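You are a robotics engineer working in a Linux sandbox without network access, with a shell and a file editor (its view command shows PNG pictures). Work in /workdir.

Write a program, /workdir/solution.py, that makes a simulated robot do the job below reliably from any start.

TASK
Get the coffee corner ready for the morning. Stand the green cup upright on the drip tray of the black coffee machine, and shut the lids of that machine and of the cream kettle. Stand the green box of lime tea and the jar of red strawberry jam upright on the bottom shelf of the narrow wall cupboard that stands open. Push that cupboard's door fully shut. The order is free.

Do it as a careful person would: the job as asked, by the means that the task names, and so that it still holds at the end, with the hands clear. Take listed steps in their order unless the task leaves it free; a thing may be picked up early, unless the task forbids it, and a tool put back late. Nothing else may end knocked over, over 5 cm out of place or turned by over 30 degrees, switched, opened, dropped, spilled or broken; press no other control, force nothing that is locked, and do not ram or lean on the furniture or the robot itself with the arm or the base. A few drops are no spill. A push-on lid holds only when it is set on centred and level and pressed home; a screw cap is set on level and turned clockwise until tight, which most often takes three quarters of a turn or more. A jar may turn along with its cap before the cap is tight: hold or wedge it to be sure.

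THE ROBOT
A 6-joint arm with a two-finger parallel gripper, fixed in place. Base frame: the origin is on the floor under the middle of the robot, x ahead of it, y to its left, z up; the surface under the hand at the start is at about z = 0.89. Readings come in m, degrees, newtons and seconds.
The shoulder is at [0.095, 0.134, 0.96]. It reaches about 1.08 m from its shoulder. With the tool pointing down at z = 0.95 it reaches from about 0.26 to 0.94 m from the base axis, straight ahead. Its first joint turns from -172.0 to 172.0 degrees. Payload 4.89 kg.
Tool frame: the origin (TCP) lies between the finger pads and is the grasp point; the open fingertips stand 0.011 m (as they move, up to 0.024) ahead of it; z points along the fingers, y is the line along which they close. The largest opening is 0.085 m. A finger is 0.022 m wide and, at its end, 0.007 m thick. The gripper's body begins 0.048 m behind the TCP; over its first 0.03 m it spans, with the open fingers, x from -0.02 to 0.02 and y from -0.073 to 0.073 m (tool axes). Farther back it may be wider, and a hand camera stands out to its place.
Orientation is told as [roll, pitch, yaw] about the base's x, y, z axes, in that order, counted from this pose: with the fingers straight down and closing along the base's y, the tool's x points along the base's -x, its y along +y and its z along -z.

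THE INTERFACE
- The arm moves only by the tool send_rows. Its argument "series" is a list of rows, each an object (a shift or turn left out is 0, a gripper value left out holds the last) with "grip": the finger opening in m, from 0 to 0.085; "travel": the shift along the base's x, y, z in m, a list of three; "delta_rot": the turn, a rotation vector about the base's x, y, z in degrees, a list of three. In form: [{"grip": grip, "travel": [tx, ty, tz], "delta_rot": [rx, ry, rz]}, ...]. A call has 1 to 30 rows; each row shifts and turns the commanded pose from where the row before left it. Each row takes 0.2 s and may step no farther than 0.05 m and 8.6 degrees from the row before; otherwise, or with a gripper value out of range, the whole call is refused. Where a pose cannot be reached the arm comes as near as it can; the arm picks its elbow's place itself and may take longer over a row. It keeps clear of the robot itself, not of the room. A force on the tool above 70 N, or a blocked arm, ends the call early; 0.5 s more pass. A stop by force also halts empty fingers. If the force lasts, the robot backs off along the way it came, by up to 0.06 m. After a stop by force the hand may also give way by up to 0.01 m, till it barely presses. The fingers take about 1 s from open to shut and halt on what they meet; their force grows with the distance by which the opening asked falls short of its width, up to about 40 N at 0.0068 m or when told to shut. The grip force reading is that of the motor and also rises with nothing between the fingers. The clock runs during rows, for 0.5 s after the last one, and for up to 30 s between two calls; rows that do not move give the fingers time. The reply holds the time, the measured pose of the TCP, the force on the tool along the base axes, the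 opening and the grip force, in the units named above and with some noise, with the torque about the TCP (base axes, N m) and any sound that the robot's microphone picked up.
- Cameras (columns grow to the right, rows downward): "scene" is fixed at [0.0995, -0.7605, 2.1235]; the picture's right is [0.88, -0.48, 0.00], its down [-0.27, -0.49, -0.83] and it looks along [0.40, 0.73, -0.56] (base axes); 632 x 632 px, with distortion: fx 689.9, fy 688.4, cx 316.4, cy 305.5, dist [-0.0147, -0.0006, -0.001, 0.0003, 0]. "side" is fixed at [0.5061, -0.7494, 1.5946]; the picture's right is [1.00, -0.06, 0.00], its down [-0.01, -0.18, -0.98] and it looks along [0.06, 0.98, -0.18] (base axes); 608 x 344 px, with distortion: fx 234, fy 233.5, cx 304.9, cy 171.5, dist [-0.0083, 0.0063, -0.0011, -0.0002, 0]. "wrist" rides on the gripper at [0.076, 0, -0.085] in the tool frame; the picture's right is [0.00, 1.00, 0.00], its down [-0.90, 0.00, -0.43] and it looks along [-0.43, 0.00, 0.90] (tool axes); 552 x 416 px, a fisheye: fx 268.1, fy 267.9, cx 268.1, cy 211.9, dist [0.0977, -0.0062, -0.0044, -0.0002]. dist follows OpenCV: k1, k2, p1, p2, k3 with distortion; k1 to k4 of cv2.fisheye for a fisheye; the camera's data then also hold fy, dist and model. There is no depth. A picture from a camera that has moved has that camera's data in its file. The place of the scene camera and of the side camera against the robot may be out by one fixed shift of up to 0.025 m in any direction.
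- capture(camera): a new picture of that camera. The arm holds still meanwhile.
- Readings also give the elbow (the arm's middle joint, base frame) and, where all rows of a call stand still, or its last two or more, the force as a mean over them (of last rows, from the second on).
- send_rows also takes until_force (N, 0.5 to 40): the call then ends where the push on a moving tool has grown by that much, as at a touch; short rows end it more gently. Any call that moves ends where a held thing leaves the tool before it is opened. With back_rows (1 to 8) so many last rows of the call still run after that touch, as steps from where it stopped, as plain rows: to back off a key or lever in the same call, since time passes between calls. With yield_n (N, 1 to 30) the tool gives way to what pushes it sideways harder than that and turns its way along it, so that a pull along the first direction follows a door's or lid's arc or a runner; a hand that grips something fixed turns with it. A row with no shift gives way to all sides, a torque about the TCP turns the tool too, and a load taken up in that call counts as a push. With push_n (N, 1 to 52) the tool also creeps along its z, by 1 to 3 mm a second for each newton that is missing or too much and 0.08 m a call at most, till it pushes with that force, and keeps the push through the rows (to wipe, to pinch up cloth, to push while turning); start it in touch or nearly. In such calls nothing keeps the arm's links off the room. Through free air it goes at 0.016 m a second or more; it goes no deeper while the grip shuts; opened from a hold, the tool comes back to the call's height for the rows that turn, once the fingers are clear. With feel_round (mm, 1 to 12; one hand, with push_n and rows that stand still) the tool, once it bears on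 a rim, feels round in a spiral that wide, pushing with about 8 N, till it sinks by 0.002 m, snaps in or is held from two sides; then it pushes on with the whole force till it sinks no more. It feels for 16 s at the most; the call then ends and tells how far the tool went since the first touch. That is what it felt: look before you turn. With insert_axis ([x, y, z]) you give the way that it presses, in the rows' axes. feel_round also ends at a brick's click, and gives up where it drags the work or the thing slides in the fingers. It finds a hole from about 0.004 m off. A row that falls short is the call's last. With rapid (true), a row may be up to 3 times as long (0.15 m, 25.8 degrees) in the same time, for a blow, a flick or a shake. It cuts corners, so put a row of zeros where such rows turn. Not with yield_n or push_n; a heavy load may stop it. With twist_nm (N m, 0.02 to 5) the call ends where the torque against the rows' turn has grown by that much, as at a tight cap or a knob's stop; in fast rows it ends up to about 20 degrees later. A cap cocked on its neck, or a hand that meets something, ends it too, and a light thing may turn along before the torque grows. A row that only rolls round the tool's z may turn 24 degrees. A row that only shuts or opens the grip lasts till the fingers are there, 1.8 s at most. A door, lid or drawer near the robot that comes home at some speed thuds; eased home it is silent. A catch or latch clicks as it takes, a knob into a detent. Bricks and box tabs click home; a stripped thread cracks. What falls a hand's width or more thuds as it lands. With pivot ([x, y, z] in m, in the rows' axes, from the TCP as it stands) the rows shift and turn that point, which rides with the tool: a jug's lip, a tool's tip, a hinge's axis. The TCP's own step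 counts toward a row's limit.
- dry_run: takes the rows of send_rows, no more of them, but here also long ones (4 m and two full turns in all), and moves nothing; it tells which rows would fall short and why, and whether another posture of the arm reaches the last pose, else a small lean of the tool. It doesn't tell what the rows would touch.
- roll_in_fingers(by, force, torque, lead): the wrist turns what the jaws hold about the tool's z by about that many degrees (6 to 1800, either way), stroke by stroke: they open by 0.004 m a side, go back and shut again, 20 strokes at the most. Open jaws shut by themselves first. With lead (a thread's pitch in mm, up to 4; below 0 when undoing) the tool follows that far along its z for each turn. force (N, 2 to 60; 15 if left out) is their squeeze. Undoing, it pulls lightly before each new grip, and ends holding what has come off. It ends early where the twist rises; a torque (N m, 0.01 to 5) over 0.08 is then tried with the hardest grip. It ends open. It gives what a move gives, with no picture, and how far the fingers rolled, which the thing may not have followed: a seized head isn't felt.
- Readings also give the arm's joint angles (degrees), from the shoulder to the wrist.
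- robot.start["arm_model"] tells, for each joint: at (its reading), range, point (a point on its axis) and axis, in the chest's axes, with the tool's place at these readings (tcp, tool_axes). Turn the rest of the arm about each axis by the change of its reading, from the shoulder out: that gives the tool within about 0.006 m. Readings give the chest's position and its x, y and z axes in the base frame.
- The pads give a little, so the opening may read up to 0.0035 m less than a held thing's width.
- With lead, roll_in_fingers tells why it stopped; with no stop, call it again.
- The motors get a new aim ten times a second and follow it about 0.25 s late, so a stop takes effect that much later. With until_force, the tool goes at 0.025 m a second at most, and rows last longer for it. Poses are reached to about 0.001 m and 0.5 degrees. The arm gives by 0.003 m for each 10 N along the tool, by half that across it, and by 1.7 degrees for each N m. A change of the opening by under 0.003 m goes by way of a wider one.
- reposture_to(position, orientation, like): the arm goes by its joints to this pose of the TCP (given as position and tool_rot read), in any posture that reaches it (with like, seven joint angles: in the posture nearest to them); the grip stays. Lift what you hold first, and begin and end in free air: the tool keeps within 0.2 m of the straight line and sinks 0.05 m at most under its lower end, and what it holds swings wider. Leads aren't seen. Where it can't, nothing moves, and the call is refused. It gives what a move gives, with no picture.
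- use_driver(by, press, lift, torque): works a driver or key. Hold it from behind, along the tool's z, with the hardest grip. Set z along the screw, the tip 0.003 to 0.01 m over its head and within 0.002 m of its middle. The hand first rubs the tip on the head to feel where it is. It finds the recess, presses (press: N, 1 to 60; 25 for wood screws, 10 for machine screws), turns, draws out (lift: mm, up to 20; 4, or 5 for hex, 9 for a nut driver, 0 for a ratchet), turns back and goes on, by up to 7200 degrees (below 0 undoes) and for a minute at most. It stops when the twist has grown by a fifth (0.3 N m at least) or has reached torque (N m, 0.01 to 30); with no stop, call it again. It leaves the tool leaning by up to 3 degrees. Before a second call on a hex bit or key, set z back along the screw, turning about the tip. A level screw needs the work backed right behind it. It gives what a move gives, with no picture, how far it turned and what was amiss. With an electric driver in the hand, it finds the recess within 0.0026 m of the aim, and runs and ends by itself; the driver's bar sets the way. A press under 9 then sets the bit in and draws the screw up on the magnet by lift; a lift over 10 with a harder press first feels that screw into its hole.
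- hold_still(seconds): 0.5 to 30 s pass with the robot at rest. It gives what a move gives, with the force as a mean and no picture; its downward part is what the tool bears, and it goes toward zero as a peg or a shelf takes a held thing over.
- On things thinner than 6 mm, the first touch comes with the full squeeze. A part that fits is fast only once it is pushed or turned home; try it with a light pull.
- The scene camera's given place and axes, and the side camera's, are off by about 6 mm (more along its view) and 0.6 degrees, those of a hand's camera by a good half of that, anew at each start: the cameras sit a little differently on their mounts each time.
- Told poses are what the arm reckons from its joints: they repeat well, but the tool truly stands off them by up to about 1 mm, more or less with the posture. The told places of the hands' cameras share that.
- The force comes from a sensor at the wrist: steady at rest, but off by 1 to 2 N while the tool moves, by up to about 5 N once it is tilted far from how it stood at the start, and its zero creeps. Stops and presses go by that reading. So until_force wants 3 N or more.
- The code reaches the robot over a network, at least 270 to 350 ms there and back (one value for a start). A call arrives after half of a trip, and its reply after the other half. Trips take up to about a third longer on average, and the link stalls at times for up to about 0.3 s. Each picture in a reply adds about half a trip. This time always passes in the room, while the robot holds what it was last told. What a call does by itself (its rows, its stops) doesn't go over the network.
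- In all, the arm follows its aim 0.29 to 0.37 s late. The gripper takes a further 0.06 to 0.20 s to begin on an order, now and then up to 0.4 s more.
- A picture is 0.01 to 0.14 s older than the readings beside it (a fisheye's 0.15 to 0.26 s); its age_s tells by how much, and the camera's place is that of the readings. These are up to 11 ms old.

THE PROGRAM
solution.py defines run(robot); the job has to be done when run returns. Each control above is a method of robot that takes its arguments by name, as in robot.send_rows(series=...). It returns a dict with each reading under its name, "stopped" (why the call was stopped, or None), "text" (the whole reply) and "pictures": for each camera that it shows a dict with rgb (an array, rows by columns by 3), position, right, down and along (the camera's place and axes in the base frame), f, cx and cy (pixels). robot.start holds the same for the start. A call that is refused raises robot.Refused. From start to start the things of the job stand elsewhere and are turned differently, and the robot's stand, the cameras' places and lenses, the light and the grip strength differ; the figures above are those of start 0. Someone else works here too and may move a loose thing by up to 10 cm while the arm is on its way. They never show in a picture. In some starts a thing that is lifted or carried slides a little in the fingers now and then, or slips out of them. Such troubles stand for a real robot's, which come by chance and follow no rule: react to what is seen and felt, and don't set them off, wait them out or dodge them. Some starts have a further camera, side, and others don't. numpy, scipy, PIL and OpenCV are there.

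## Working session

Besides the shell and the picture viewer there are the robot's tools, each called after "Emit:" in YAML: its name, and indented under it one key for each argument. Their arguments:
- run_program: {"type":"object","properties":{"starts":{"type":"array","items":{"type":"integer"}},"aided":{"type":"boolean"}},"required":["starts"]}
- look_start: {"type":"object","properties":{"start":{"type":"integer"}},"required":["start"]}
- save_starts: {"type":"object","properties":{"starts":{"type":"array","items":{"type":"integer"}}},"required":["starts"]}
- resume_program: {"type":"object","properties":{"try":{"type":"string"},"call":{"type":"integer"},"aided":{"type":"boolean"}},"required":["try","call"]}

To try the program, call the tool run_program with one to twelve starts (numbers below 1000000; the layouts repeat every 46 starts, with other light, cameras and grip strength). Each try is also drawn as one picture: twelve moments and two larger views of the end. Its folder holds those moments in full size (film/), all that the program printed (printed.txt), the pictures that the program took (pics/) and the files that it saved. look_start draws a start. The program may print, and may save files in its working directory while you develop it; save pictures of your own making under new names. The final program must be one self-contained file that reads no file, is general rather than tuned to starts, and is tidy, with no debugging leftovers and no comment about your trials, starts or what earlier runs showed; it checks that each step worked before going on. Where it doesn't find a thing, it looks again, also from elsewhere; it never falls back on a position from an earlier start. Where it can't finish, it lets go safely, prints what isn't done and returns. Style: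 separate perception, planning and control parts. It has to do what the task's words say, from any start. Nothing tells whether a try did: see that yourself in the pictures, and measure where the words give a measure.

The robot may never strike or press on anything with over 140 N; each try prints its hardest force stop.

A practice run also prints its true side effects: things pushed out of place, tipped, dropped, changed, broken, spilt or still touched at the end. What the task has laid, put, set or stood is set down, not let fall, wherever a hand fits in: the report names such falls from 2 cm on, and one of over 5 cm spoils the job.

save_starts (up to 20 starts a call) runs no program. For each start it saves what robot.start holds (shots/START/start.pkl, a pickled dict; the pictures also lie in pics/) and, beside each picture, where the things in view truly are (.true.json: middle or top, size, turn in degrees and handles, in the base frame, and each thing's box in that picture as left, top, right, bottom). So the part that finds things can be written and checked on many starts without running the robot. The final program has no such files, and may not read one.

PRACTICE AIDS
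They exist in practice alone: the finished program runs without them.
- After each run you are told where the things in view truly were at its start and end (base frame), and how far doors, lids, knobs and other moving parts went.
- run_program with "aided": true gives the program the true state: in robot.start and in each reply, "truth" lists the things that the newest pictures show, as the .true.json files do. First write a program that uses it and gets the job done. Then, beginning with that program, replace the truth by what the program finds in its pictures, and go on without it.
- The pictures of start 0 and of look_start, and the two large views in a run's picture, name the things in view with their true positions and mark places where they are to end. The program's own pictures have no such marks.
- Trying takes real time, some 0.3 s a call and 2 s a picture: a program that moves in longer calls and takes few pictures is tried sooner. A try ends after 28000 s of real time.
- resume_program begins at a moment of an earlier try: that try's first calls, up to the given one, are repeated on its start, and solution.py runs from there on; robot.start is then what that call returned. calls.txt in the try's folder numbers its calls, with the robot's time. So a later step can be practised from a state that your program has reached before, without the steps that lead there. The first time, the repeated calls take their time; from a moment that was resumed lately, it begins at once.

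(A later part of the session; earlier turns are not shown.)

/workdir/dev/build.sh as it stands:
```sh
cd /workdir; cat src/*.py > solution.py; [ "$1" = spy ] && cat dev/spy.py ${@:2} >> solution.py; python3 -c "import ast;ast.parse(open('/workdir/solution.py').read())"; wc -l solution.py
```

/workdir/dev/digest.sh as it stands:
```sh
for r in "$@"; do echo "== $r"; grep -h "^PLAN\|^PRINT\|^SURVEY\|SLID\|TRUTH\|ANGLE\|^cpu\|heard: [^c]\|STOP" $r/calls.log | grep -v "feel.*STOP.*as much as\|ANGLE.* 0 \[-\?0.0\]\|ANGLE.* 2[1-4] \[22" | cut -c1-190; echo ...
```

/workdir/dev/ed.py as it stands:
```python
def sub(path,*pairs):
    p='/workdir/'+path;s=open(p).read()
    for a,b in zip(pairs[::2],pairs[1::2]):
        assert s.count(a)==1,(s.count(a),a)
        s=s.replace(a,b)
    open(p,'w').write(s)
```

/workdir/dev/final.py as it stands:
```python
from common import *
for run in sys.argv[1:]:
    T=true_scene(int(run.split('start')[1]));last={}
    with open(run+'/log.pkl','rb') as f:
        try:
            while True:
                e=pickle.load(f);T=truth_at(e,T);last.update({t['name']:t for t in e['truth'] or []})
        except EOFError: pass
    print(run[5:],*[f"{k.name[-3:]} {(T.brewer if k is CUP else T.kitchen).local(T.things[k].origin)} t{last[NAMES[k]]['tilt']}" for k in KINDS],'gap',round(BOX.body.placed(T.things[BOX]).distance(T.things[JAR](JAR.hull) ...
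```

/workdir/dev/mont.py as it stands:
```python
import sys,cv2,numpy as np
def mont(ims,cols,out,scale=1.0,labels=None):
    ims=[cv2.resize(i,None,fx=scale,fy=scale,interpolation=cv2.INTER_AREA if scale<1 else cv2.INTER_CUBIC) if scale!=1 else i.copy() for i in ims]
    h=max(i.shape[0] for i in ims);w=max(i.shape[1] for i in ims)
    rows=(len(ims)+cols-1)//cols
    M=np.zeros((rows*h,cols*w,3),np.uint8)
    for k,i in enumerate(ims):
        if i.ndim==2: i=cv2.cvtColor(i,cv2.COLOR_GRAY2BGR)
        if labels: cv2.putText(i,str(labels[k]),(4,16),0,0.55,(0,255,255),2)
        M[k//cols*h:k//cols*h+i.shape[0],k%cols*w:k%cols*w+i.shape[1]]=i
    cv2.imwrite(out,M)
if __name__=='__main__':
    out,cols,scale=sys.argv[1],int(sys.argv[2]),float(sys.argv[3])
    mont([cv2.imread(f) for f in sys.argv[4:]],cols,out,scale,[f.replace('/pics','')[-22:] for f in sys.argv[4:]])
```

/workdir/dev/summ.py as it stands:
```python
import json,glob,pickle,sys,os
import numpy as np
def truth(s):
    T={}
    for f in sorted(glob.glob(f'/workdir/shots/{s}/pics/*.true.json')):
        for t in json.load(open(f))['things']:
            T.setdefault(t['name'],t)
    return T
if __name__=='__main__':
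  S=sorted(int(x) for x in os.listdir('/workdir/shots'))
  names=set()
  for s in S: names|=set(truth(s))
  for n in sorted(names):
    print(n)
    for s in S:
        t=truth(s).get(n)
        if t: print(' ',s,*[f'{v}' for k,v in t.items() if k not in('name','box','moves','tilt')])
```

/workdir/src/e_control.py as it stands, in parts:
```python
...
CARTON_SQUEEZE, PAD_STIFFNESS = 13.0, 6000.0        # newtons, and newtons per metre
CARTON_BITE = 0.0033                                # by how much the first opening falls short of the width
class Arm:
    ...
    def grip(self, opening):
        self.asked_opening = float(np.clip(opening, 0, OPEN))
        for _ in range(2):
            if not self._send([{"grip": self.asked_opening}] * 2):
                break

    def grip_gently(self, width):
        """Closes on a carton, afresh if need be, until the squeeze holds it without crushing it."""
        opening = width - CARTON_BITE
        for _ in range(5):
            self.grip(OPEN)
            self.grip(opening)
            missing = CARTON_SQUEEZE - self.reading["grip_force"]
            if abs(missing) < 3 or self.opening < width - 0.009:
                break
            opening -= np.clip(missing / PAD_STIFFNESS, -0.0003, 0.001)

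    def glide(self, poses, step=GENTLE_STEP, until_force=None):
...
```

```bash
cd /workdir/dev; python3 - <<'E'
from ed import sub
sub('src/e_control.py','''        opening = width - CARTON_BITE
        for _ in range(5):
            self.grip(OPEN)
            self.grip(opening)
            missing = CARTON_SQUEEZE - self.reading["grip_force"]
            if abs(missing) < 3 or self.opening < width - 0.009:
                break
            opening -= np.clip(missing / PAD_STIFFNESS, -0.0003, 0.001)
''','''        self.grip(width - CARTON_BITE)
        for _ in range(4):
            missing = CARTON_SQUEEZE - self.reading["grip_force"]
            if abs(missing) > 3:
                opening = self.asked_opening - np.clip(missing / PAD_STIFFNESS, -0.0003, 0.001)
                self.grip(OPEN)
                self.grip(opening)
''')
E
cd /workdir; for f in runs/01[4-9]*/printed.txt runs/02[0-2]*/printed.txt; do echo $f; head -c 700 $f; done; grep -h "grip_gently" runs/012*/calls.log | awk '{print $NF, $(NF-1)}' | head -40; tail -3 runs/023_start154/calls.txt
```

```text
runs/014_start13/printed.txt
skip -0.135 0.007 -115
skip -0.12 0.007 -115
skip -0.1 0.007 -115
skip way -0.08 0.007 -115
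skip way -0.06 0.007 -115
skip 0 -0.092 -115
skip 0 -0.085 -115
0 -0.075 -115 15 wrist over top 43.2 model gap 9.4 ['the forearm leant on something, up to 13 N'] None moved=True F=[-3.0, 1.4, -1.0] [0.416 0.133 0.89 ]
0 -0.06 -115 15 wrist over top 58.1 model gap 15.2 ['the forearm leant on something, up to 10 N'] None moved=False F=[-2.5, 1.7, -1.0] [0.416 0.131 0.89 ]
0 0.05 -115 15 wrist over top 65.5 model gap 19.1 ['the forearm leant on something, up to 32 N'] None moved=True F=[-2.7, 2.0, -1.1] [0.416 0.132 0.89 ]
0 0.07 -115 15 wrist over top 59.2 model gap 7.5 ['the forearm leant on something,runs/014_start30/printed.txt
skip -0.135 0.007 -115
skip -0.12 0.007 -115
skip -0.1 0.007 -115
skip -0.08 0.007 -115
skip -0.06 0.007 -115
skip 0 -0.092 -115
skip 0 -0.085 -115
skip 0 -0.075 -115
skip 0 -0.06 -115
skip 0 0.05 -115
skip 0 0.07 -115
skip 0 0.085 -115
0 0.1 -115 15 wrist over top 61.2 model gap 1.0 ['the forearm leant on something, up to 48 N'] None moved=True F=[-1.3, 0.7, -1.7] [0.438 0.078 0.89 ]
0 0.115 -115 15 wrist over top 61.5 model gap 1.1 ['the forearm leant on something, up to 33 N'] None moved=False F=[-1.3, 1.1, -1.4] [0.436 0.078 0.89 ]
0 0.134 -115 15 wrist over top 61.4 model gap 1.1 ['the forearm leant on something, up to 34 N'] None moved=False F=[-1.2, 0.9, -1.8] [0.438 0.078 0.89 ]
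0 0.runs/015_start154/printed.txt
start 305.5 0.0603 0.1 None []
0.05785 307.5 0.0591 7.9 None []
  hold 308.9 0.0591 8.2 None []
  hold 310.2 0.0591 8.4 None []
  hold 311.6 0.0591 7.8 None []
runs/016_start154/printed.txt
0.0600>0.0603:0.1(1.4s) 0.0578>0.0585:27.8(2.0s) HIGH 0.0588:3.4 HIGH 0.0588:2.8 0.0561>0.0585:12.6(1.6s)
0.0600>0.0603:0.1(1.7s) 0.0578>0.0576:0.2(2.5s)['heard: crack'] 0.0557>0.0564:0.2(2.0s) 0.0536>0.0555:10.1(1.7s) 0.0531>0.0555:11.0(1.4s)
0.0600>0.06:0.1(1.8s) 0.0578>0.0579:0.0(2.0s) 0.0557>0.0564:1.3(2.0s) 0.0537>0.0555:9.7(2.4s) 0.0532>0.0555:9.5(1.4s) 0.0526>0.0552:15.2(1.6s)
0.0600>0.0603:0.0(1.8s) 0.0578>0.0579:0.0(2.0s) 0.0557>0.0561:2.5(2.0s) 0.0539>0.0555:9.3(1.7s) 0.0533>0.0555:8.7(1.3s) 0.0526>0.0552:14.6(1.6s)
0.0600>0.0603:0.1(1.8s) 0.0578>0.0585:0.0(2.0s) 0.0557>0.0561:2.0(1.4s) 0.0539>0.0555:8.9(1.6s) 0.0532>0.0552:12.0(1.4s)
0.0600>0.0603:0.1(2.0s) 0.0578>0.0585:0.1(2.0s)runs/017_start154/printed.txt
w 0.0543 0.0543 0.0
0.4 54.3:1 54.3:1 54.3:0 54.3:0 54.3:0 54.3:0 54.3:0 54.3:0 54.3:1 54.3:1
0.8 54.0:3 54.3:1 54.0:3 54.3:1 54.0:3 54.3:1 54.0:3 54.3:1 54.0:3 54.3:1
1.2 53.7:0 53.1:0 53.1:0 53.1:0 53.1:0 53.1:0 53.1:0 53.1:0 53.1:1 53.1:0
1.6 53.1:0 53.1:0 53.1:0 53.1:0 53.1:1 53.1:0 53.1:0 53.1:0 53.1:0 53.1:0
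2.0 53.1:3 53.1:1 53.1:3 53.1:1 53.1:3 53.1:1 53.1:3 53.1:1 53.1:2 53.1:0
2.5 51.6:0 52.5:0 52.5:0 52.5:0 52.5:0 52.5:0 52.5:0 52.5:0 52.5:0 52.5:0
3 51.6:1 51.6:1 51.6:1 51.6:1 51.6:0 51.6:0 51.6:1 51.6:1 51.6:1 51.6:0
3.5 51.6:1 51.6:1 51.6:1 51.6:1 51.6:1 51.6:1 51.6:1 51.6:1 51.6:1 51.6:1
4.5 51.3:4 51.3:4 51.3:5 51.3:4 50.4:1 50.4:1 50.4:0 50.4:0 50.4:0 50.4:1
runs/018_start154/printed.txt
0.064 0.0711 42.8
0.066 0.0711 33.0
0.067 0.0711 29.1
w 0.072264
0.4 72.3:0  72.3:0  72.3:0  72.3:0  72.3:0  72.3:0  72.3:0  72.3:0  72.3:0  72.0:0  72.0:0 
0.8 72.0:0  72.0:0  72.0:0  72.0:0  72.0:0  72.0:0  72.0:0  72.0:0  72.0:0  72.0:0  72.0:0 
1.2 71.1:1  71.1:0  71.1:0  71.1:0  71.1:0  71.1:0  71.1:0  71.1:0  71.1:0  71.1:0  71.1:0 
1.6 71.1:0  71.1:0  71.1:0  71.1:0  71.1:0  71.1:0  71.1:0  71.1:0  71.1:0  71.1:0  71.1:0 
2.0 71.1:3  71.1:4  71.1:4  71.1:4  71.1:5  71.1:4  71.1:4  71.1:4  71.1:5  71.1:4  71.1:4 
2.5 71.1:9  71.1:9  71.1:4  71.1:4  70.8:4  70.8:4  70.8:1  70.8:1  70.8:1  70.8:2  70.5:1 
3.0 70.5:4  70.5:4  70.5:4  70.5:4  70.5:4  70.5:3  69.9:4  69.9:0  69.9:4  69.9:3 runs/019_start154/printed.txt
0.0562 58.8:15 58.8:16 58.8:15 58.8:15 58.8:16 58.8:15 58.8:15 58.8:15
0.0558 58.8:17 58.8:17 58.8:17 58.8:18 58.8:17 58.8:14 58.8:17 58.8:18
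0.0566 58.8:9  58.5:10 58.5:10 58.5:10 58.5:9  58.5:9  58.5:10 58.5:9 
0.0554 58.5:14 58.5:16 58.5:15 57.9:15 57.9:16 58.5:15 57.9:15 57.9:16
0.057 58.5:9  58.8:6  58.8:6  58.8:8  58.8:6  58.5:9  58.8:6  57.9:4 
0.055 57.3:14 57.6:13 57.3:14 57.3:13 57.3:14 57.3:13 57.3:13 57.3:14
0.0574 57.9:3  58.5:1  57.9:3  58.5:1  57.9:3  58.5:1  57.9:3  58.5:1 
0.0578 58.5:1  58.5:0  58.5:0  58.5:0  58.5:0  58.5:1  58.5:1  58.5:1 
0.0582 58.5:0  58.5:1  58.5:0  58.5:0  58.5:0  58.5:0  58.5:1  58.5:0 
0.0586 58.5:1  58.5:0  58.5:0  58.5:1  58.5:0  58.5:1  58.5:1  runs/020_start171/printed.txt
0.0562 60.1:22 60.1:17 59.6:17 59.2:16 59.2:14 58.8:13 58.8:13 58.8:13
0.0558 58.8:14 58.8:14 58.8:14 58.8:14 58.8:14 58.8:14 58.8:13 58.8:14
0.0566 59.2:11 59.2:9  59.2:9  59.2:9  59.2:9  59.2:9  59.2:10 59.2:11
0.0554 58.8:16 58.8:17 58.8:16 58.8:14 58.8:15 58.8:17 58.8:16 58.8:17
0.057 59.2:9  59.2:8  59.2:11 59.2:10 59.2:10 59.2:10 59.2:9  59.2:10
0.055 58.8:17 58.8:17 58.8:19 58.8:18 58.8:19 58.8:18 58.8:19 58.8:18
0.0574 59.2:8  59.2:6  59.2:7  59.2:6  59.2:7  59.2:6  59.2:8  59.2:8 
0.0578 59.6:4  59.6:5  59.2:6  59.2:7  59.6:5  59.2:8  59.6:5  59.2:8 
0.0582 59.6:4  59.6:4  59.6:3  59.6:4  59.6:4  59.6:4  59.6:4  59.6:4 
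0.0586 59.6:4  59.6:4  59.6:4  59.6:4  59.6:4  59.6:4  59.6:4  runs/021_start154/printed.txt
CRACK at 1 [(0.0603, 0.1), (0.0633, 0.0)] None
n 1 first [0. 0. 0. 0. 0.] end [13.6 13.6 13.6 13.6 13.6] steps 4.0
runs/022_start171/printed.txt
n 80 first [ 0.     0.     0.1    1.605 14.2  ] end [11.1  11.29 12.4  14.23 15.9 ] steps 3.75
g=0.7 o=0.06
g=4.3 o=0.0597
g=8.5 o=0.0593
g=9.6 o=0.0593
g=13.6 o=0.0589
g=0.8 o=0.0608
g=7.2 o=0.06
g=7.1 o=0.06
g=12.2 o=0.0597
g=0.3 o=0.0604
g=8.3 o=0.0596
g=7.7 o=0.0596
g=10.7 o=0.0592
g=10.0 o=0.0592
g=14.1 o=0.0592
g=1.8 o=0.0612
g=7.9 o=0.0608
g=9.3 o=0.0603
g=11.4 o=0.0603
g=0.1 o=0.0603
g=30.0 o=0.0579
g=0.0 o=0.0603
g=3.5 o=0.0588
g=10.0 o=0.0585
g=12.4 o=0.0585
g=2.1 o=0.0603
g=8.7 o=0.0597
g=11.2 o=0.0597
g=1.8 o=0.0613
g=7.7 o=0.0605
g=7.3 o=0.0605
g=11.1 o=0.0599
g=2.8 o=0.0616
g=9.8 o=0.0608
g=9.6 o=0.0608
g=11.4 o=0.0604
g=0.6 o=0.0605
g=7.8 o=0.0601
g=8.8 o=0.0596
g=12.8 o=0.0592
335 754.8 s send_rows
336 757.2 s send_rows
337 759.0 s send_rows
```

```bash
cd /workdir; bash dev/build.sh spy; python3 dev/common.py
```

```text
1773 solution.py
```

Emit:
run_program:
  starts: [213,192,196,200,186,184,185,189]
  aided: true

```text
start 213: the program ran to its end; ended at 466 s after 155 calls; force stops 0; side effects: none; picture: runs/027_start213/film.png
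truly, at the start (base frame, m): coffee brewer lid middle [0.766, 0.326, 1.251], turned to 75.0 degrees (shut 0.0, open 80.0); kettle lid middle [0.861, 0.16, 1.161], turned to 75.0 degrees (shut 0.0, open 82.0); jam jar middle [0.447, 0.057, 0.937], turned 52.0 degrees; lime tea box middle [0.563, -0.045, 0.95], turned -67.0 degrees; coffee cup middle [0.453, 0.187, 0.929], turned -132.0 degrees; coffee brewer cup tray top [0.665, 0.245, 0.912], turned -51.0 degrees; narrow wall cupboard door middle [0.715, -0.118, 1.828], turned to 90.0 degrees (shut 0.0, open 95.0); coffee brewer cup button middle [0.671, 0.216, 1.13], slid to -0.0 (shut 0.0, open 0.002); coffee brewer power button middle [0.639, 0.256, 1.13], slid to -0.0 (shut 0.0, open 0.002); coffee brewer middle [0.737, 0.303, 1.031], turned -51.0 degrees
truly, at the end (base frame, m): coffee brewer lid middle [0.71, 0.281, 1.192], turned to -0.0 degrees (shut 0.0, open 80.0); kettle lid middle [0.896, 0.185, 1.105], turned to -0.0 degrees (shut 0.0, open 82.0); jam jar middle [0.717, 0.29, 1.544], turned 53.0 degrees; narrow wall cupboard bottom shelf top [0.848, 0.282, 1.497], turned -45.0 degrees; lime tea box middle [0.807, 0.209, 1.557], turned -163.0 degrees; coffee cup middle [0.658, 0.259, 0.951], turned 104.0 degrees; coffee brewer cup tray top [0.665, 0.245, 0.912], turned -51.0 degrees; narrow wall cupboard door middle [0.727, 0.162, 1.828], turned to -0.0 degrees (shut 0.0, open 95.0); coffee brewer power button middle [0.639, 0.256, 1.13], slid to -0.0 (shut 0.0, open 0.002); coffee brewer cup button middle [0.671, 0.216, 1.13], slid to -0.0 (shut 0.0, open 0.002)
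truly, parts that move: coffee brewer lid turns from 0 (shut) to 80 (open) degrees: 75 at the start, -0 to 75 on the way, -0 at the end; kettle lid turns from 0 (shut) to 82 (open) degrees: 75 at the start, -0 to 75 on the way, -0 at the end; narrow wall cupboard door turns from 0 (shut) to 95 (open) degrees: 90 at the start, 0 to 90 on the way, -0 at the end; coffee brewer cup button slides from 0 (shut) to 2 (open) mm: -0 at the start, -0 to -0 on the way, -0 at the end; coffee brewer power button slides from 0 (shut) to 2 (open) mm: -0 at the start, -0 to -0 on the way, -0 at the end; dishwasher start button slides from 0 (shut) to 2 (open) mm: -0 at the start, -0 to -0 on the way, -0 at the end; kettle switch turns from 0 (shut) to 14 (open) degrees: 0 at the start, 0 to 0 on the way, 0 at the end; oven mode dial turns from 0 (shut) to 270 (open) degrees: 0 at the start, 0 to 0 on the way, 0 at the end
The coffee corner is ready.

start 192: the program ran to its end; ended at 475 s after 155 calls; force stops 0; side effects: none; picture: runs/027_start192/film.png
truly, at the start (base frame, m): coffee brewer lid middle [0.766, 0.326, 1.251], turned to 75.0 degrees (shut 0.0, open 80.0); kettle lid middle [0.861, 0.16, 1.161], turned to 75.0 degrees (shut 0.0, open 82.0); jam jar middle [0.592, 0.032, 0.937], turned 57.0 degrees; narrow wall cupboard bottom shelf top [0.848, 0.282, 1.497], turned -45.0 degrees; lime tea box middle [0.785, -0.018, 0.95], turned 56.0 degrees; coffee cup middle [0.532, 0.135, 0.929], turned -171.0 degrees; coffee brewer cup tray top [0.665, 0.245, 0.912], turned -51.0 degrees; narrow wall cupboard door middle [0.715, -0.118, 1.828], turned to 90.0 degrees (shut 0.0, open 95.0); coffee brewer power button middle [0.639, 0.256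, 1.13], slid to -0.0 (shut 0.0, open 0.002); coffee brewer cup button middle [0.671, 0.216, 1.13], slid to -0.0 (shut 0.0, open 0.002); coffee brewer middle [0.737, 0.303, 1.031], turned -51.0 degrees
truly, at the end (base frame, m): coffee brewer lid middle [0.71, 0.281, 1.192], turned to -0.0 degrees (shut 0.0, open 80.0); kettle lid middle [0.896, 0.185, 1.105], turned to -0.0 degrees (shut 0.0, open 82.0); jam jar middle [0.717, 0.289, 1.544], turned 122.0 degrees; narrow wall cupboard bottom shelf top [0.848, 0.282, 1.497], turned -45.0 degrees; lime tea box middle [0.806, 0.207, 1.557], turned 16.0 degrees; coffee cup middle [0.665, 0.263, 0.951], turned 92.0 degrees; coffee brewer cup tray top [0.665, 0.245, 0.912], turned -51.0 degrees; narrow wall cupboard door middle [0.727, 0.162, 1.828], turned to -0.0 degrees (shut 0.0, open 95.0); coffee brewer power button middle [0.639, 0.256, 1.13], slid to -0.0 (shut 0.0, open 0.002); coffee brewer cup button middle [0.671, 0.216, 1.13], slid to -0.0 (shut 0.0, open 0.002)
truly, parts that move: coffee brewer lid turns from 0 (shut) to 80 (open) degrees: 75 at the start, -0 to 75 on the way, -0 at the end; kettle lid turns from 0 (shut) to 82 (open) degrees: 75 at the start, -0 to 75 on the way, -0 at the end; narrow wall cupboard door turns from 0 (shut) to 95 (open) degrees: 90 at the start, 0 to 90 on the way, -0 at the end; coffee brewer power button slides from 0 (shut) to 2 (open) mm: -0 at the start, -0 to -0 on the way, -0 at the end; coffee brewer cup button slides from 0 (shut) to 2 (open) mm: -0 at the start, -0 to -0 on the way, -0 at the end; dishwasher start button slides from 0 (shut) to 2 (open) mm: -0 at the start, -0 to -0 on the way, -0 at the end; kettle switch turns from 0 (shut) to 14 (open) degrees: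 0 at the start, 0 to 0 on the way, 0 at the end; oven mode dial turns from 0 (shut) to 270 (open) degrees: 0 at the start, 0 to 0 on the way, 0 at the end
The coffee corner is ready.

start 196: the program ran to its end; ended at 475 s after 157 calls; force stops 0; side effects: none; picture: runs/027_start196/film.png
truly, at the start (base frame, m): coffee brewer lid middle [0.731, 0.361, 1.251], turned to 75.0 degrees (shut 0.0, open 80.0); kettle lid middle [0.826, 0.195, 1.161], turned to 75.0 degrees (shut 0.0, open 82.0); jam jar middle [0.641, 0.088, 0.937], turned 150.0 degrees; narrow wall cupboard bottom shelf top [0.812, 0.317, 1.497], turned -45.0 degrees; lime tea box middle [0.693, -0.047, 0.95], turned -148.0 degrees; coffee cup middle [0.485, 0.217, 0.929], turned -144.0 degrees; coffee brewer cup tray top [0.63, 0.28, 0.912], turned -51.0 degrees; narrow wall cupboard door middle [0.679, -0.083, 1.828], turned to 90.0 degrees (shut 0.0, open 95.0); coffee brewer cup button middle [0.636, 0.251, 1.13], slid to -0.0 (shut 0.0, open 0.002); coffee brewer power button middle [0.603, 0.292, 1.13], slid to -0.0 (shut 0.0, open 0.002); coffee brewer middle [0.701, 0.338, 1.031], turned -51.0 degrees
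truly, at the end (base frame, m): coffee brewer lid middle [0.675, 0.317, 1.192], turned to -0.0 degrees (shut 0.0, open 80.0); kettle lid middle [0.861, 0.22, 1.105], turned to -0.0 degrees (shut 0.0, open 82.0); narrow wall cupboard bottom shelf top [0.812, 0.317, 1.497], turned -45.0 degrees; coffee cup middle [0.645, 0.271, 0.951], turned -20.0 degrees; coffee brewer cup tray top [0.63, 0.28, 0.912], turned -51.0 degrees; narrow wall cupboard door middle [0.692, 0.197, 1.828], turned to -0.0 degrees (shut 0.0, open 95.0)
truly, parts that move: coffee brewer lid turns from 0 (shut) to 80 (open) degrees: 75 at the start, -0 to 75 on the way, -0 at the end; kettle lid turns from 0 (shut) to 82 (open) degrees: 75 at the start, -0 to 75 on the way, -0 at the end; narrow wall cupboard door turns from 0 (shut) to 95 (open) degrees: 90 at the start, 0 to 90 on the way, -0 at the end; coffee brewer cup button slides from 0 (shut) to 2 (open) mm: -0 at the start, -0 to -0 on the way, -0 at the end; coffee brewer power button slides from 0 (shut) to 2 (open) mm: -0 at the start, -0 to -0 on the way, -0 at the end; dishwasher start button slides from 0 (shut) to 2 (open) mm: -0 at the start, -0 to -0 on the way, -0 at the end; kettle switch turns from 0 (shut) to 14 (open) degrees: 0 at the start, 0 to 0 on the way, 0 at the end; oven mode dial turns from 0 (shut) to 270 (open) degrees: 0 at the start, 0 to 0 on the way, 0 at the end
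The coffee corner is ready.

start 200: the program ran to its end; ended at 466 s after 157 calls; force stops 0; side effects: none; picture: runs/027_start200/film.png
truly, at the start (base frame, m): coffee brewer lid middle [0.731, 0.361, 1.251], turned to 75.0 degrees (shut 0.0, open 80.0); kettle lid middle [0.826, 0.195, 1.161], turned to 75.0 degrees (shut 0.0, open 82.0); jam jar middle [0.564, 0.175, 0.937], turned 133.0 degrees; narrow wall cupboard bottom shelf top [0.812, 0.317, 1.497], turned -45.0 degrees; lime tea box middle [0.711, 0.004, 0.95], turned 84.0 degrees; coffee cup middle [0.417, 0.343, 0.929], turned -107.0 degrees; coffee brewer cup tray top [0.63, 0.28, 0.912], turned -51.0 degrees; narrow wall cupboard door middle [0.679, -0.083, 1.828], turned to 90.0 degrees (shut 0.0, open 95.0); coffee brewer cup button middle [0.636, 0.251, 1.13], slid to -0.0 (shut 0.0, open 0.002); coffee brewer power button middle [0.603, 0.292, 1.13], slid to -0.0 (shut 0.0, open 0.002); coffee brewer middle [0.701, 0.338, 1.031], turned -51.0 degrees
truly, at the end (base frame, m): coffee brewer lid middle [0.675, 0.317, 1.192], turned to -0.0 degrees (shut 0.0, open 80.0); kettle lid middle [0.861, 0.22, 1.105], turned to -0.0 degrees (shut 0.0, open 82.0); narrow wall cupboard bottom shelf top [0.812, 0.317, 1.497], turned -45.0 degrees; coffee cup middle [0.647, 0.274, 0.951], turned -18.0 degrees; coffee brewer cup tray top [0.63, 0.28, 0.912], turned -51.0 degrees; narrow wall cupboard door middle [0.692, 0.197, 1.828], turned to -0.0 degrees (shut 0.0, open 95.0); coffee brewer power button middle [0.603, 0.292, 1.13], slid to -0.0 (shut 0.0, open 0.002); coffee brewer cup button middle [0.636, 0.251, 1.13], slid to -0.0 (shut 0.0, open 0.002)
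truly, parts that move: coffee brewer lid turns from 0 (shut) to 80 (open) degrees: 75 at the start, -0 to 75 on the way, -0 at the end; kettle lid turns from 0 (shut) to 82 (open) degrees: 75 at the start, -0 to 75 on the way, -0 at the end; narrow wall cupboard door turns from 0 (shut) to 95 (open) degrees: 90 at the start, 0 to 90 on the way, -0 at the end; coffee brewer cup button slides from 0 (shut) to 2 (open) mm: -0 at the start, -0 to -0 on the way, -0 at the end; coffee brewer power button slides from 0 (shut) to 2 (open) mm: -0 at the start, -0 to -0 on the way, -0 at the end; dishwasher start button slides from 0 (shut) to 2 (open) mm: -0 at the start, -0 to -0 on the way, -0 at the end; kettle switch turns from 0 (shut) to 14 (open) degrees: 0 at the start, 0 to 0 on the way, 0 at the end; dishwasher program dial turns from 0 (shut) to 240 (open) degrees: 0 at the start, 0 to 0 on the way, 0 at the end
The coffee corner is ready.

start 186: the program ran to its end; ended at 465 s after 157 calls; force stops 0; side effects: none; picture: runs/027_start186/film.png
truly, at the start (base frame, m): coffee brewer lid middle [0.731, 0.291, 1.251], turned to 75.0 degrees (shut 0.0, open 80.0); kettle lid middle [0.826, 0.125, 1.161], turned to 75.0 degrees (shut 0.0, open 82.0); jam jar middle [0.536, -0.058, 0.937], turned 30.0 degrees; narrow wall cupboard bottom shelf top [0.813, 0.247, 1.497], turned -45.0 degrees; lime tea box middle [0.708, -0.05, 0.95], turned -94.0 degrees; coffee cup middle [0.408, 0.044, 0.929], turned -155.0 degrees; coffee brewer cup tray top [0.63, 0.209, 0.912], turned -51.0 degrees; narrow wall cupboard door middle [0.679, -0.154, 1.828], turned to 90.0 degrees (shut 0.0, open 95.0); coffee brewer power button middle [0.603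, 0.221, 1.13], slid to -0.0 (shut 0.0, open 0.002); coffee brewer cup button middle [0.636, 0.181, 1.13], slid to -0.0 (shut 0.0, open 0.002); coffee brewer middle [0.702, 0.267, 1.031], turned -51.0 degrees; brewer water tank middle [0.778, 0.329, 1.012], turned -51.0 degrees; kettle switch middle [0.763, 0.199, 0.928], turned to 0.0 degrees (shut 0.0, open 14.0); kettle middle [0.838, 0.134, 1.004], turned -145.0 degrees; coffee brewer plug middle [0.937, 0.308, 1.135], turned -45.0 degrees
truly, at the end (base frame, m): coffee brewer lid middle [0.675, 0.246, 1.192], turned to -0.0 degrees (shut 0.0, open 80.0); kettle lid middle [0.861, 0.149, 1.105], turned to -0.0 degrees (shut 0.0, open 82.0); jam jar middle [0.787, 0.147, 1.544], turned 45.0 degrees; narrow wall cupboard bottom shelf top [0.813, 0.247, 1.497], turned -45.0 degrees; lime tea box middle [0.689, 0.247, 1.557], turned 51.0 degrees; coffee cup middle [0.645, 0.201, 0.951], turned -17.0 degrees; coffee brewer cup tray top [0.63, 0.209, 0.912], turned -51.0 degrees; narrow wall cupboard door middle [0.692, 0.127, 1.828], turned to -0.0 degrees (shut 0.0, open 95.0); coffee brewer power button middle [0.603, 0.221, 1.13], slid to -0.0 (shut 0.0, open 0.002); coffee brewer cup button middle [0.636, 0.181, 1.13], slid to -0.0 (shut 0.0, open 0.002)
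truly, parts that move: coffee brewer lid turns from 0 (shut) to 80 (open) degrees: 75 at the start, -0 to 75 on the way, -0 at the end; kettle lid turns from 0 (shut) to 82 (open) degrees: 75 at the start, -0 to 75 on the way, -0 at the end; narrow wall cupboard door turns from 0 (shut) to 95 (open) degrees: 90 at the start, 0 to 90 on the way, -0 at the end; coffee brewer power button slides from 0 (shut) to 2 (open) mm: -0 at the start, -0 to -0 on the way, -0 at the end; coffee brewer cup button slides from 0 (shut) to 2 (open) mm: -0 at the start, -0 to -0 on the way, -0 at the end; kettle switch turns from 0 (shut) to 14 (open) degrees: 0 at the start, 0 to 0 on the way, 0 at the end; dishwasher start button slides from 0 (shut) to 2 (open) mm: -0 at the start, -0 to -0 on the way, -0 at the end; oven mode dial turns from 0 (shut) to 270 (open) degrees: 0 at the start, 0 to 0 on the way, 0 at the end
The coffee corner is ready.

start 184: the program ran to its end; ended at 519 s after 167 calls; force stops 0; side effects: none; picture: runs/027_start184/film.png
truly, at the start (base frame, m): coffee brewer lid middle [0.766, 0.326, 1.251], turned to 75.0 degrees (shut 0.0, open 80.0); kettle lid middle [0.861, 0.16, 1.161], turned to 75.0 degrees (shut 0.0, open 82.0); jam jar middle [0.524, 0.182, 0.937], turned -128.0 degrees; narrow wall cupboard bottom shelf top [0.848, 0.282, 1.497], turned -45.0 degrees; lime tea box middle [0.536, 0.013, 0.95], turned 172.0 degrees; coffee cup middle [0.476, 0.303, 0.929], turned -143.0 degrees; coffee brewer cup tray top [0.665, 0.245, 0.912], turned -51.0 degrees; narrow wall cupboard door middle [0.715, -0.118, 1.828], turned to 90.0 degrees (shut 0.0, open 95.0); coffee brewer cup button middle [0.671, 0.216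, 1.13], slid to -0.0 (shut 0.0, open 0.002); coffee brewer power button middle [0.639, 0.256, 1.13], slid to -0.0 (shut 0.0, open 0.002); coffee brewer middle [0.737, 0.303, 1.031], turned -51.0 degrees
truly, at the end (base frame, m): coffee brewer lid middle [0.71, 0.281, 1.192], turned to -0.0 degrees (shut 0.0, open 80.0); kettle lid middle [0.896, 0.185, 1.105], turned to -0.0 degrees (shut 0.0, open 82.0); jam jar middle [0.816, 0.181, 1.544], turned -99.0 degrees; narrow wall cupboard bottom shelf top [0.848, 0.282, 1.497], turned -45.0 degrees; lime tea box middle [0.721, 0.283, 1.557], turned -134.0 degrees; coffee cup middle [0.672, 0.23, 0.951], turned -55.0 degrees; coffee brewer cup tray top [0.665, 0.245, 0.912], turned -51.0 degrees; narrow wall cupboard door middle [0.727, 0.162, 1.828], turned to -0.0 degrees (shut 0.0, open 95.0); coffee brewer power button middle [0.639, 0.256, 1.13], slid to -0.0 (shut 0.0, open 0.002); coffee brewer cup button middle [0.671, 0.216, 1.13], slid to -0.0 (shut 0.0, open 0.002)
truly, parts that move: coffee brewer lid turns from 0 (shut) to 80 (open) degrees: 75 at the start, -0 to 75 on the way, -0 at the end; kettle lid turns from 0 (shut) to 82 (open) degrees: 75 at the start, -0 to 75 on the way, -0 at the end; narrow wall cupboard door turns from 0 (shut) to 95 (open) degrees: 90 at the start, 0 to 90 on the way, -0 at the end; coffee brewer cup button slides from 0 (shut) to 2 (open) mm: -0 at the start, -0 to -0 on the way, -0 at the end; coffee brewer power button slides from 0 (shut) to 2 (open) mm: -0 at the start, -0 to -0 on the way, -0 at the end; dishwasher start button slides from 0 (shut) to 2 (open) mm: -0 at the start, -0 to -0 on the way, -0 at the end; kettle switch turns from 0 (shut) to 14 (open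) degrees: 0 at the start, 0 to 0 on the way, 0 at the end; dishwasher program dial turns from 0 (shut) to 240 (open) degrees: 0 at the start, 0 to 0 on the way, 0 at the end
The coffee corner is ready.

start 185: the program ran to its end; ended at 387 s after 129 calls; force stops 0; side effects: none; picture: runs/027_start185/film.png
truly, at the start (base frame, m): coffee brewer lid middle [0.731, 0.361, 1.251], turned to 75.0 degrees (shut 0.0, open 80.0); kettle lid middle [0.826, 0.195, 1.161], turned to 75.0 degrees (shut 0.0, open 82.0); jam jar middle [0.584, 0.064, 0.937], turned -59.0 degrees; narrow wall cupboard bottom shelf top [0.812, 0.317, 1.497], turned -45.0 degrees; lime tea box middle [0.663, -0.081, 0.95], turned -148.0 degrees; coffee cup middle [0.429, 0.354, 0.929], turned 142.0 degrees; coffee brewer cup tray top [0.63, 0.28, 0.912], turned -51.0 degrees; narrow wall cupboard door middle [0.679, -0.083, 1.828], turned to 90.0 degrees (shut 0.0, open 95.0); coffee brewer cup button middle [0.636, 0.251, 1.13], slid to -0.0 (shut 0.0, open 0.002); coffee brewer power button middle [0.603, 0.292, 1.13], slid to -0.0 (shut 0.0, open 0.002); coffee brewer middle [0.701, 0.338, 1.031], turned -51.0 degrees
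truly, at the end (base frame, m): coffee brewer lid middle [0.675, 0.317, 1.192], turned to -0.0 degrees (shut 0.0, open 80.0); kettle lid middle [0.861, 0.22, 1.105], turned to -0.0 degrees (shut 0.0, open 82.0); jam jar middle [0.7, 0.307, 1.544], turned -52.0 degrees; narrow wall cupboard bottom shelf top [0.812, 0.317, 1.497], turned -45.0 degrees; lime tea box middle [0.792, 0.22, 1.557], turned -142.0 degrees; coffee cup middle [0.628, 0.298, 0.951], turned 91.0 degrees; coffee brewer cup tray top [0.63, 0.28, 0.912], turned -51.0 degrees; narrow wall cupboard door middle [0.692, 0.197, 1.828], turned to -0.0 degrees (shut 0.0, open 95.0); coffee brewer power button middle [0.603, 0.292, 1.13], slid to -0.0 (shut 0.0, open 0.002); coffee brewer cup button middle [0.636, 0.251, 1.13], slid to -0.0 (shut 0.0, open 0.002)
truly, parts that move: coffee brewer lid turns from 0 (shut) to 80 (open) degrees: 75 at the start, -0 to 75 on the way, -0 at the end; kettle lid turns from 0 (shut) to 82 (open) degrees: 75 at the start, -0 to 75 on the way, -0 at the end; narrow wall cupboard door turns from 0 (shut) to 95 (open) degrees: 90 at the start, 0 to 90 on the way, -0 at the end; coffee brewer cup button slides from 0 (shut) to 2 (open) mm: -0 at the start, -0 to -0 on the way, -0 at the end; coffee brewer power button slides from 0 (shut) to 2 (open) mm: -0 at the start, -0 to -0 on the way, -0 at the end; dishwasher start button slides from 0 (shut) to 2 (open) mm: -0 at the start, -0 to -0 on the way, -0 at the end; kettle switch turns from 0 (shut) to 14 (open) degrees: 0 at the start, 0 to 0 on the way, 0 at the end; oven mode dial turns from 0 (shut) to 270 (open) degrees: 0 at the start, 0 to 0 on the way, 0 at the end
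The coffee corner is ready.

start 189: the program ran to its end; ended at 409 s after 132 calls; force stops 0; side effects: none; picture: runs/027_start189/film.png
truly, at the start (base frame, m): coffee brewer lid middle [0.311, 0.722, 1.251], turned to 75.0 degrees (shut 0.0, open 80.0); kettle lid middle [0.496, 0.672, 1.161], turned to 75.0 degrees (shut 0.0, open 82.0); jam jar middle [0.375, 0.396, 0.937], turned 54.0 degrees; narrow wall cupboard bottom shelf top [0.4, 0.749, 1.497], turned 0.0 degrees; lime tea box middle [0.554, 0.402, 0.95], turned 57.0 degrees; coffee cup middle [0.055, 0.49, 0.929], turned 33.0 degrees; coffee brewer cup tray top [0.297, 0.593, 0.912], turned -6.0 degrees; narrow wall cupboard door middle [0.589, 0.372, 1.828], turned to 90.0 degrees (shut 0.0, open 95.0)
truly, at the end (base frame, m): coffee brewer lid middle [0.304, 0.651, 1.192], turned to -0.0 degrees (shut 0.0, open 80.0); kettle lid middle [0.503, 0.714, 1.105], turned to -0.0 degrees (shut 0.0, open 82.0); narrow wall cupboard bottom shelf top [0.4, 0.749, 1.497], turned 0.0 degrees; coffee cup middle [0.312, 0.601, 0.951], turned 37.0 degrees; narrow wall cupboard door middle [0.4, 0.579, 1.828], turned to -0.0 degrees (shut 0.0, open 95.0); coffee brewer power button middle [0.27, 0.583, 1.13], slid to -0.0 (shut 0.0, open 0.002); coffee brewer cup button middle [0.322, 0.577, 1.13], slid to -0.0 (shut 0.0, open 0.002)
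truly, parts that move: coffee brewer lid turns from 0 (shut) to 80 (open) degrees: 75 at the start, -0 to 75 on the way, -0 at the end; kettle lid turns from 0 (shut) to 82 (open) degrees: 75 at the start, -0 to 75 on the way, -0 at the end; narrow wall cupboard door turns from 0 (shut) to 95 (open) degrees: 90 at the start, 0 to 90 on the way, -0 at the end; coffee brewer cup button slides from 0 (shut) to 2 (open) mm: -0 at the start, -0 to -0 on the way, -0 at the end; coffee brewer power button slides from 0 (shut) to 2 (open) mm: -0 at the start, -0 to -0 on the way, -0 at the end; dishwasher start button slides from 0 (shut) to 2 (open) mm: -0 at the start, -0 to -0 on the way, -0 at the end; kettle switch turns from 0 (shut) to 14 (open) degrees: 0 at the start, 0 to 0 on the way, 0 at the end; oven mode dial turns from 0 (shut) to 270 (open) degrees: 0 at the start, 0 to 0 on the way, 0 at the end
The coffee corner is ready.
```

```bash
cd /workdir; bash dev/digest.sh runs/027_*; python3 dev/final.py runs/027_*; grep -l leant runs/027_*/calls.log
```

```text
== runs/027_start184
SURVEY [ 0.8595  0.0163 -0.    ] -45.03 brewer [-0.2998  0.0236  0.    ] -6.3 kettle [-0.0951  0.1441  0.    ] -9.9 [76, 73, 92] mount 0.86 [[0.861, 0.016, 1.481]]
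PLAN jam jar h35 p27 [-0.145  0.09   1.497] room 17 cpu 42
PLAN cup h-45 p30 [-0.3    0.024  0.912] room 15 cpu 61
PLAN tea box h37 p90 [-0.22 -0.19  0.89] room 18 cpu 72
PLAN tea box h30 p30 [-0.285  0.095  1.497] room 18 cpu 83
     TRUTH lime tea box moved [ 0.007 -0.001  0.   ] in hand [ 0.01  -0.     0.031] was [ 0.013 -0.001  0.025] tilt 0 foot 0.89
   HOLD tea box SLID [-0.001 -0.     0.008] 0.6  e5/-1d
   ANGLE cupboard door 30 [-0.0]
PRINT The coffee corner is ready.
cpu 97
bigerr 0 lost 0
== runs/027_start185
SURVEY [0.8264 0.0508 0.    ] -44.84 brewer [-0.3007  0.0224  0.    ] -6.5 kettle [-0.0949  0.1442  0.    ] -10.5 [77, 74, 90] mount 0.81 [[0.826, 0.051, 1.481]]
PLAN tea box h76 p24 [-0.145  0.095  1.497] room 29 cpu 37
PLAN jam jar h75 p30 [-0.27   0.09   1.497] room 22 cpu 52
PLAN cup h145 p35 [-0.301  0.022  0.912] room 19 cpu 62
PRINT The coffee corner is ready.
cpu 71
bigerr 0 lost 0
== runs/027_start186
SURVEY [ 0.8255 -0.0198  0.    ] -44.96 brewer [-0.3     0.0227  0.    ] -6.2 kettle [-0.0956  0.1441 -0.    ] -10.0 [76, 74, 90] mount 0.78 [[0.826, -0.02, 1.481]]
PLAN jam jar h75 p21 [-0.145  0.09   1.497] room 24 cpu 38
PLAN cup h-65 p35 [-0.3    0.023  0.912] room 18 cpu 52
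PLAN tea box h-48 p90 [-0.07 -0.09  0.89] room 18 cpu 62
PLAN tea box h119 p30 [-0.285  0.095  1.497] room 19 cpu 72
     TRUTH lime tea box moved [0.001 0.005 0.   ] in hand [ 0.011 -0.     0.031] was [ 0.013 -0.001  0.026] tilt 0 foot 0.89
   HOLD tea box SLID [-0.001 -0.     0.007] 0.6  e3/2d
PRINT The coffee corner is ready.
cpu 85
bigerr 0 lost 0
== runs/027_start189
SURVEY [0.5982 0.5701 0.    ] 0.05 brewer [-0.3001  0.0231 -0.    ] -6.3 kettle [-0.0954  0.1442  0.    ] -10.1 [77, 73, 90] mount 0.82 [[0.598, 0.57, 1.481]]
PLAN tea box h55 p24 [-0.145  0.095  1.497] room 27 cpu 38
PLAN jam jar h20 p30 [-0.27   0.09   1.497] room 24 cpu 50
PLAN cup h60 p35 [-0.3    0.023  0.912] room 16 cpu 60
PRINT The coffee corner is ready.
cpu 68
bigerr 0 lost 0
== runs/027_start192
SURVEY [0.8609 0.0161 0.    ] -44.92 brewer [-0.2997  0.0239  0.    ] -6.3 kettle [-0.0946  0.1446  0.    ] -10.0 [76, 74, 91] mount 0.78 [[0.861, 0.016, 1.481]]
PLAN tea box h101 p27 [-0.175  0.095  1.497] room 17 cpu 41
PLAN cup h45 p70 [-0.37 -0.14  0.89] room 16 cpu 66
PLAN cup h-165 p35 [-0.3    0.024  0.912] room 16 cpu 76
PLAN jam jar h25 p30 [-0.295  0.09   1.497] room 11 cpu 93
PRINT The coffee corner is ready.
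cpu 105
bigerr 0 lost 0
== runs/027_start196
SURVEY [0.825  0.0516 0.    ] -44.93 brewer [-0.2995  0.0234  0.    ] -6.3 kettle [-0.0948  0.1441  0.    ] -10.0 [77, 73, 90] mount 0.76 [[0.826, 0.051, 1.481]]
PLAN tea box h77 p24 [-0.145  0.095  1.497] room 29 cpu 37
PLAN jam jar h55 p30 [-0.27   0.09   1.497] room 24 cpu 52
PLAN cup h65 p90 [-0.37 -0.14  0.89] room 19 cpu 65
PLAN cup h-45 p35 [-0.299  0.023  0.912] room 19 cpu 72
PRINT The coffee corner is ready.
cpu 82
bigerr 0 lost 0
== runs/027_start200
SURVEY [0.8257 0.0519 0.    ] -44.84 brewer [-0.2999  0.0232  0.    ] -6.3 kettle [-0.0952  0.1439  0.    ] -9.9 [76, 74, 90] mount 0.85 [[0.826, 0.051, 1.481]]
PLAN jam jar h45 p30 [-0.145  0.09   1.497] room 24 cpu 39
PLAN cup h-25 p35 [-0.3    0.023  0.912] room 16 cpu 52
PLAN tea box h129 p90 [-0.07 -0.09  0.89] room 18 cpu 67
PLAN tea box h120 p30 [-0.285  0.095  1.497] room 19 cpu 77
     TRUTH lime tea box moved [0.002 0.006 0.   ] in hand [0.009 0.    0.032] was [0.012 0.    0.026] tilt 0 foot 0.89
   HOLD tea box SLID [-0.003  0.     0.008] 0.1  e3/-0d
PRINT The coffee corner is ready.
cpu 91
bigerr 2 lost 1
== runs/027_start213
SURVEY [0.8609 0.0157 0.    ] -44.87 brewer [-0.3002  0.0231  0.    ] -6.6 kettle [-0.0948  0.1443  0.    ] -10.1 [77, 74, 90] mount 0.77 [[0.861, 0.016, 1.481]]
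PLAN tea box h157 p27 [-0.175  0.095  1.497] room 18 cpu 38
     TRUTH lime tea box moved [-0.003  0.004  0.   ] in hand [0.012 0.001 0.03 ] was [ 0.014 -0.001  0.025] tilt 0 foot 0.89
PLAN cup h65 p90 [-0.42 -0.14  0.89] room 16 cpu 59
PLAN cup h-165 p35 [-0.3    0.023  0.912] room 16 cpu 70
PLAN jam jar h95 p21 [-0.295  0.09   1.497] room 11 cpu 86
PRINT The coffee corner is ready.
cpu 97
bigerr 0 lost 0
027_start184 box [-0.288  0.09   1.497] t0 jar [-0.148  0.085  1.497] t0 cup [-0.003 -0.002  0.912] t0 gap 0.074 [-0.0, -0.0, -0.0]
027_start185 box [-0.144  0.095  1.497] t0 jar [-0.27   0.092  1.497] t0 cup [ 0.001 -0.002  0.912] t0 gap 0.06 [-0.0, -0.0, -0.0]
027_start186 box [-0.286  0.092  1.497] t0 jar [-0.146  0.091  1.497] t0 cup [-0.    -0.004  0.912] t0 gap 0.074 [-0.0, -0.0, -0.0]
027_start189 box [-0.146  0.096  1.497] t0 jar [-0.271  0.089  1.497] t0 cup [-0.    -0.004  0.912] t0 gap 0.055 [-0.0, -0.0, -0.0]
027_start192 box [-0.174  0.096  1.497] t0 jar [-0.295  0.091  1.497] t0 cup [ 0.002 -0.     0.912] t0 gap 0.042 [-0.0, -0.0, -0.0]
027_start196 box [-0.145  0.095  1.497] t0 jar [-0.271  0.093  1.497] t0 cup [ 0.    -0.004  0.912] t0 gap 0.059 [-0.0, -0.0, -0.0]
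027_start200 box [-0.286  0.091  1.497] t0 jar [-0.146  0.091  1.497] t0 cup [-0.001 -0.001  0.912] t0 gap 0.075 [-0.0, -0.0, -0.0]
027_start213 box [-0.175  0.098  1.497] t0 jar [-0.296  0.092  1.497] t0 cup [ 0.003 -0.004  0.912] t0 gap 0.043 [-0.0, -0.0, -0.0]
```

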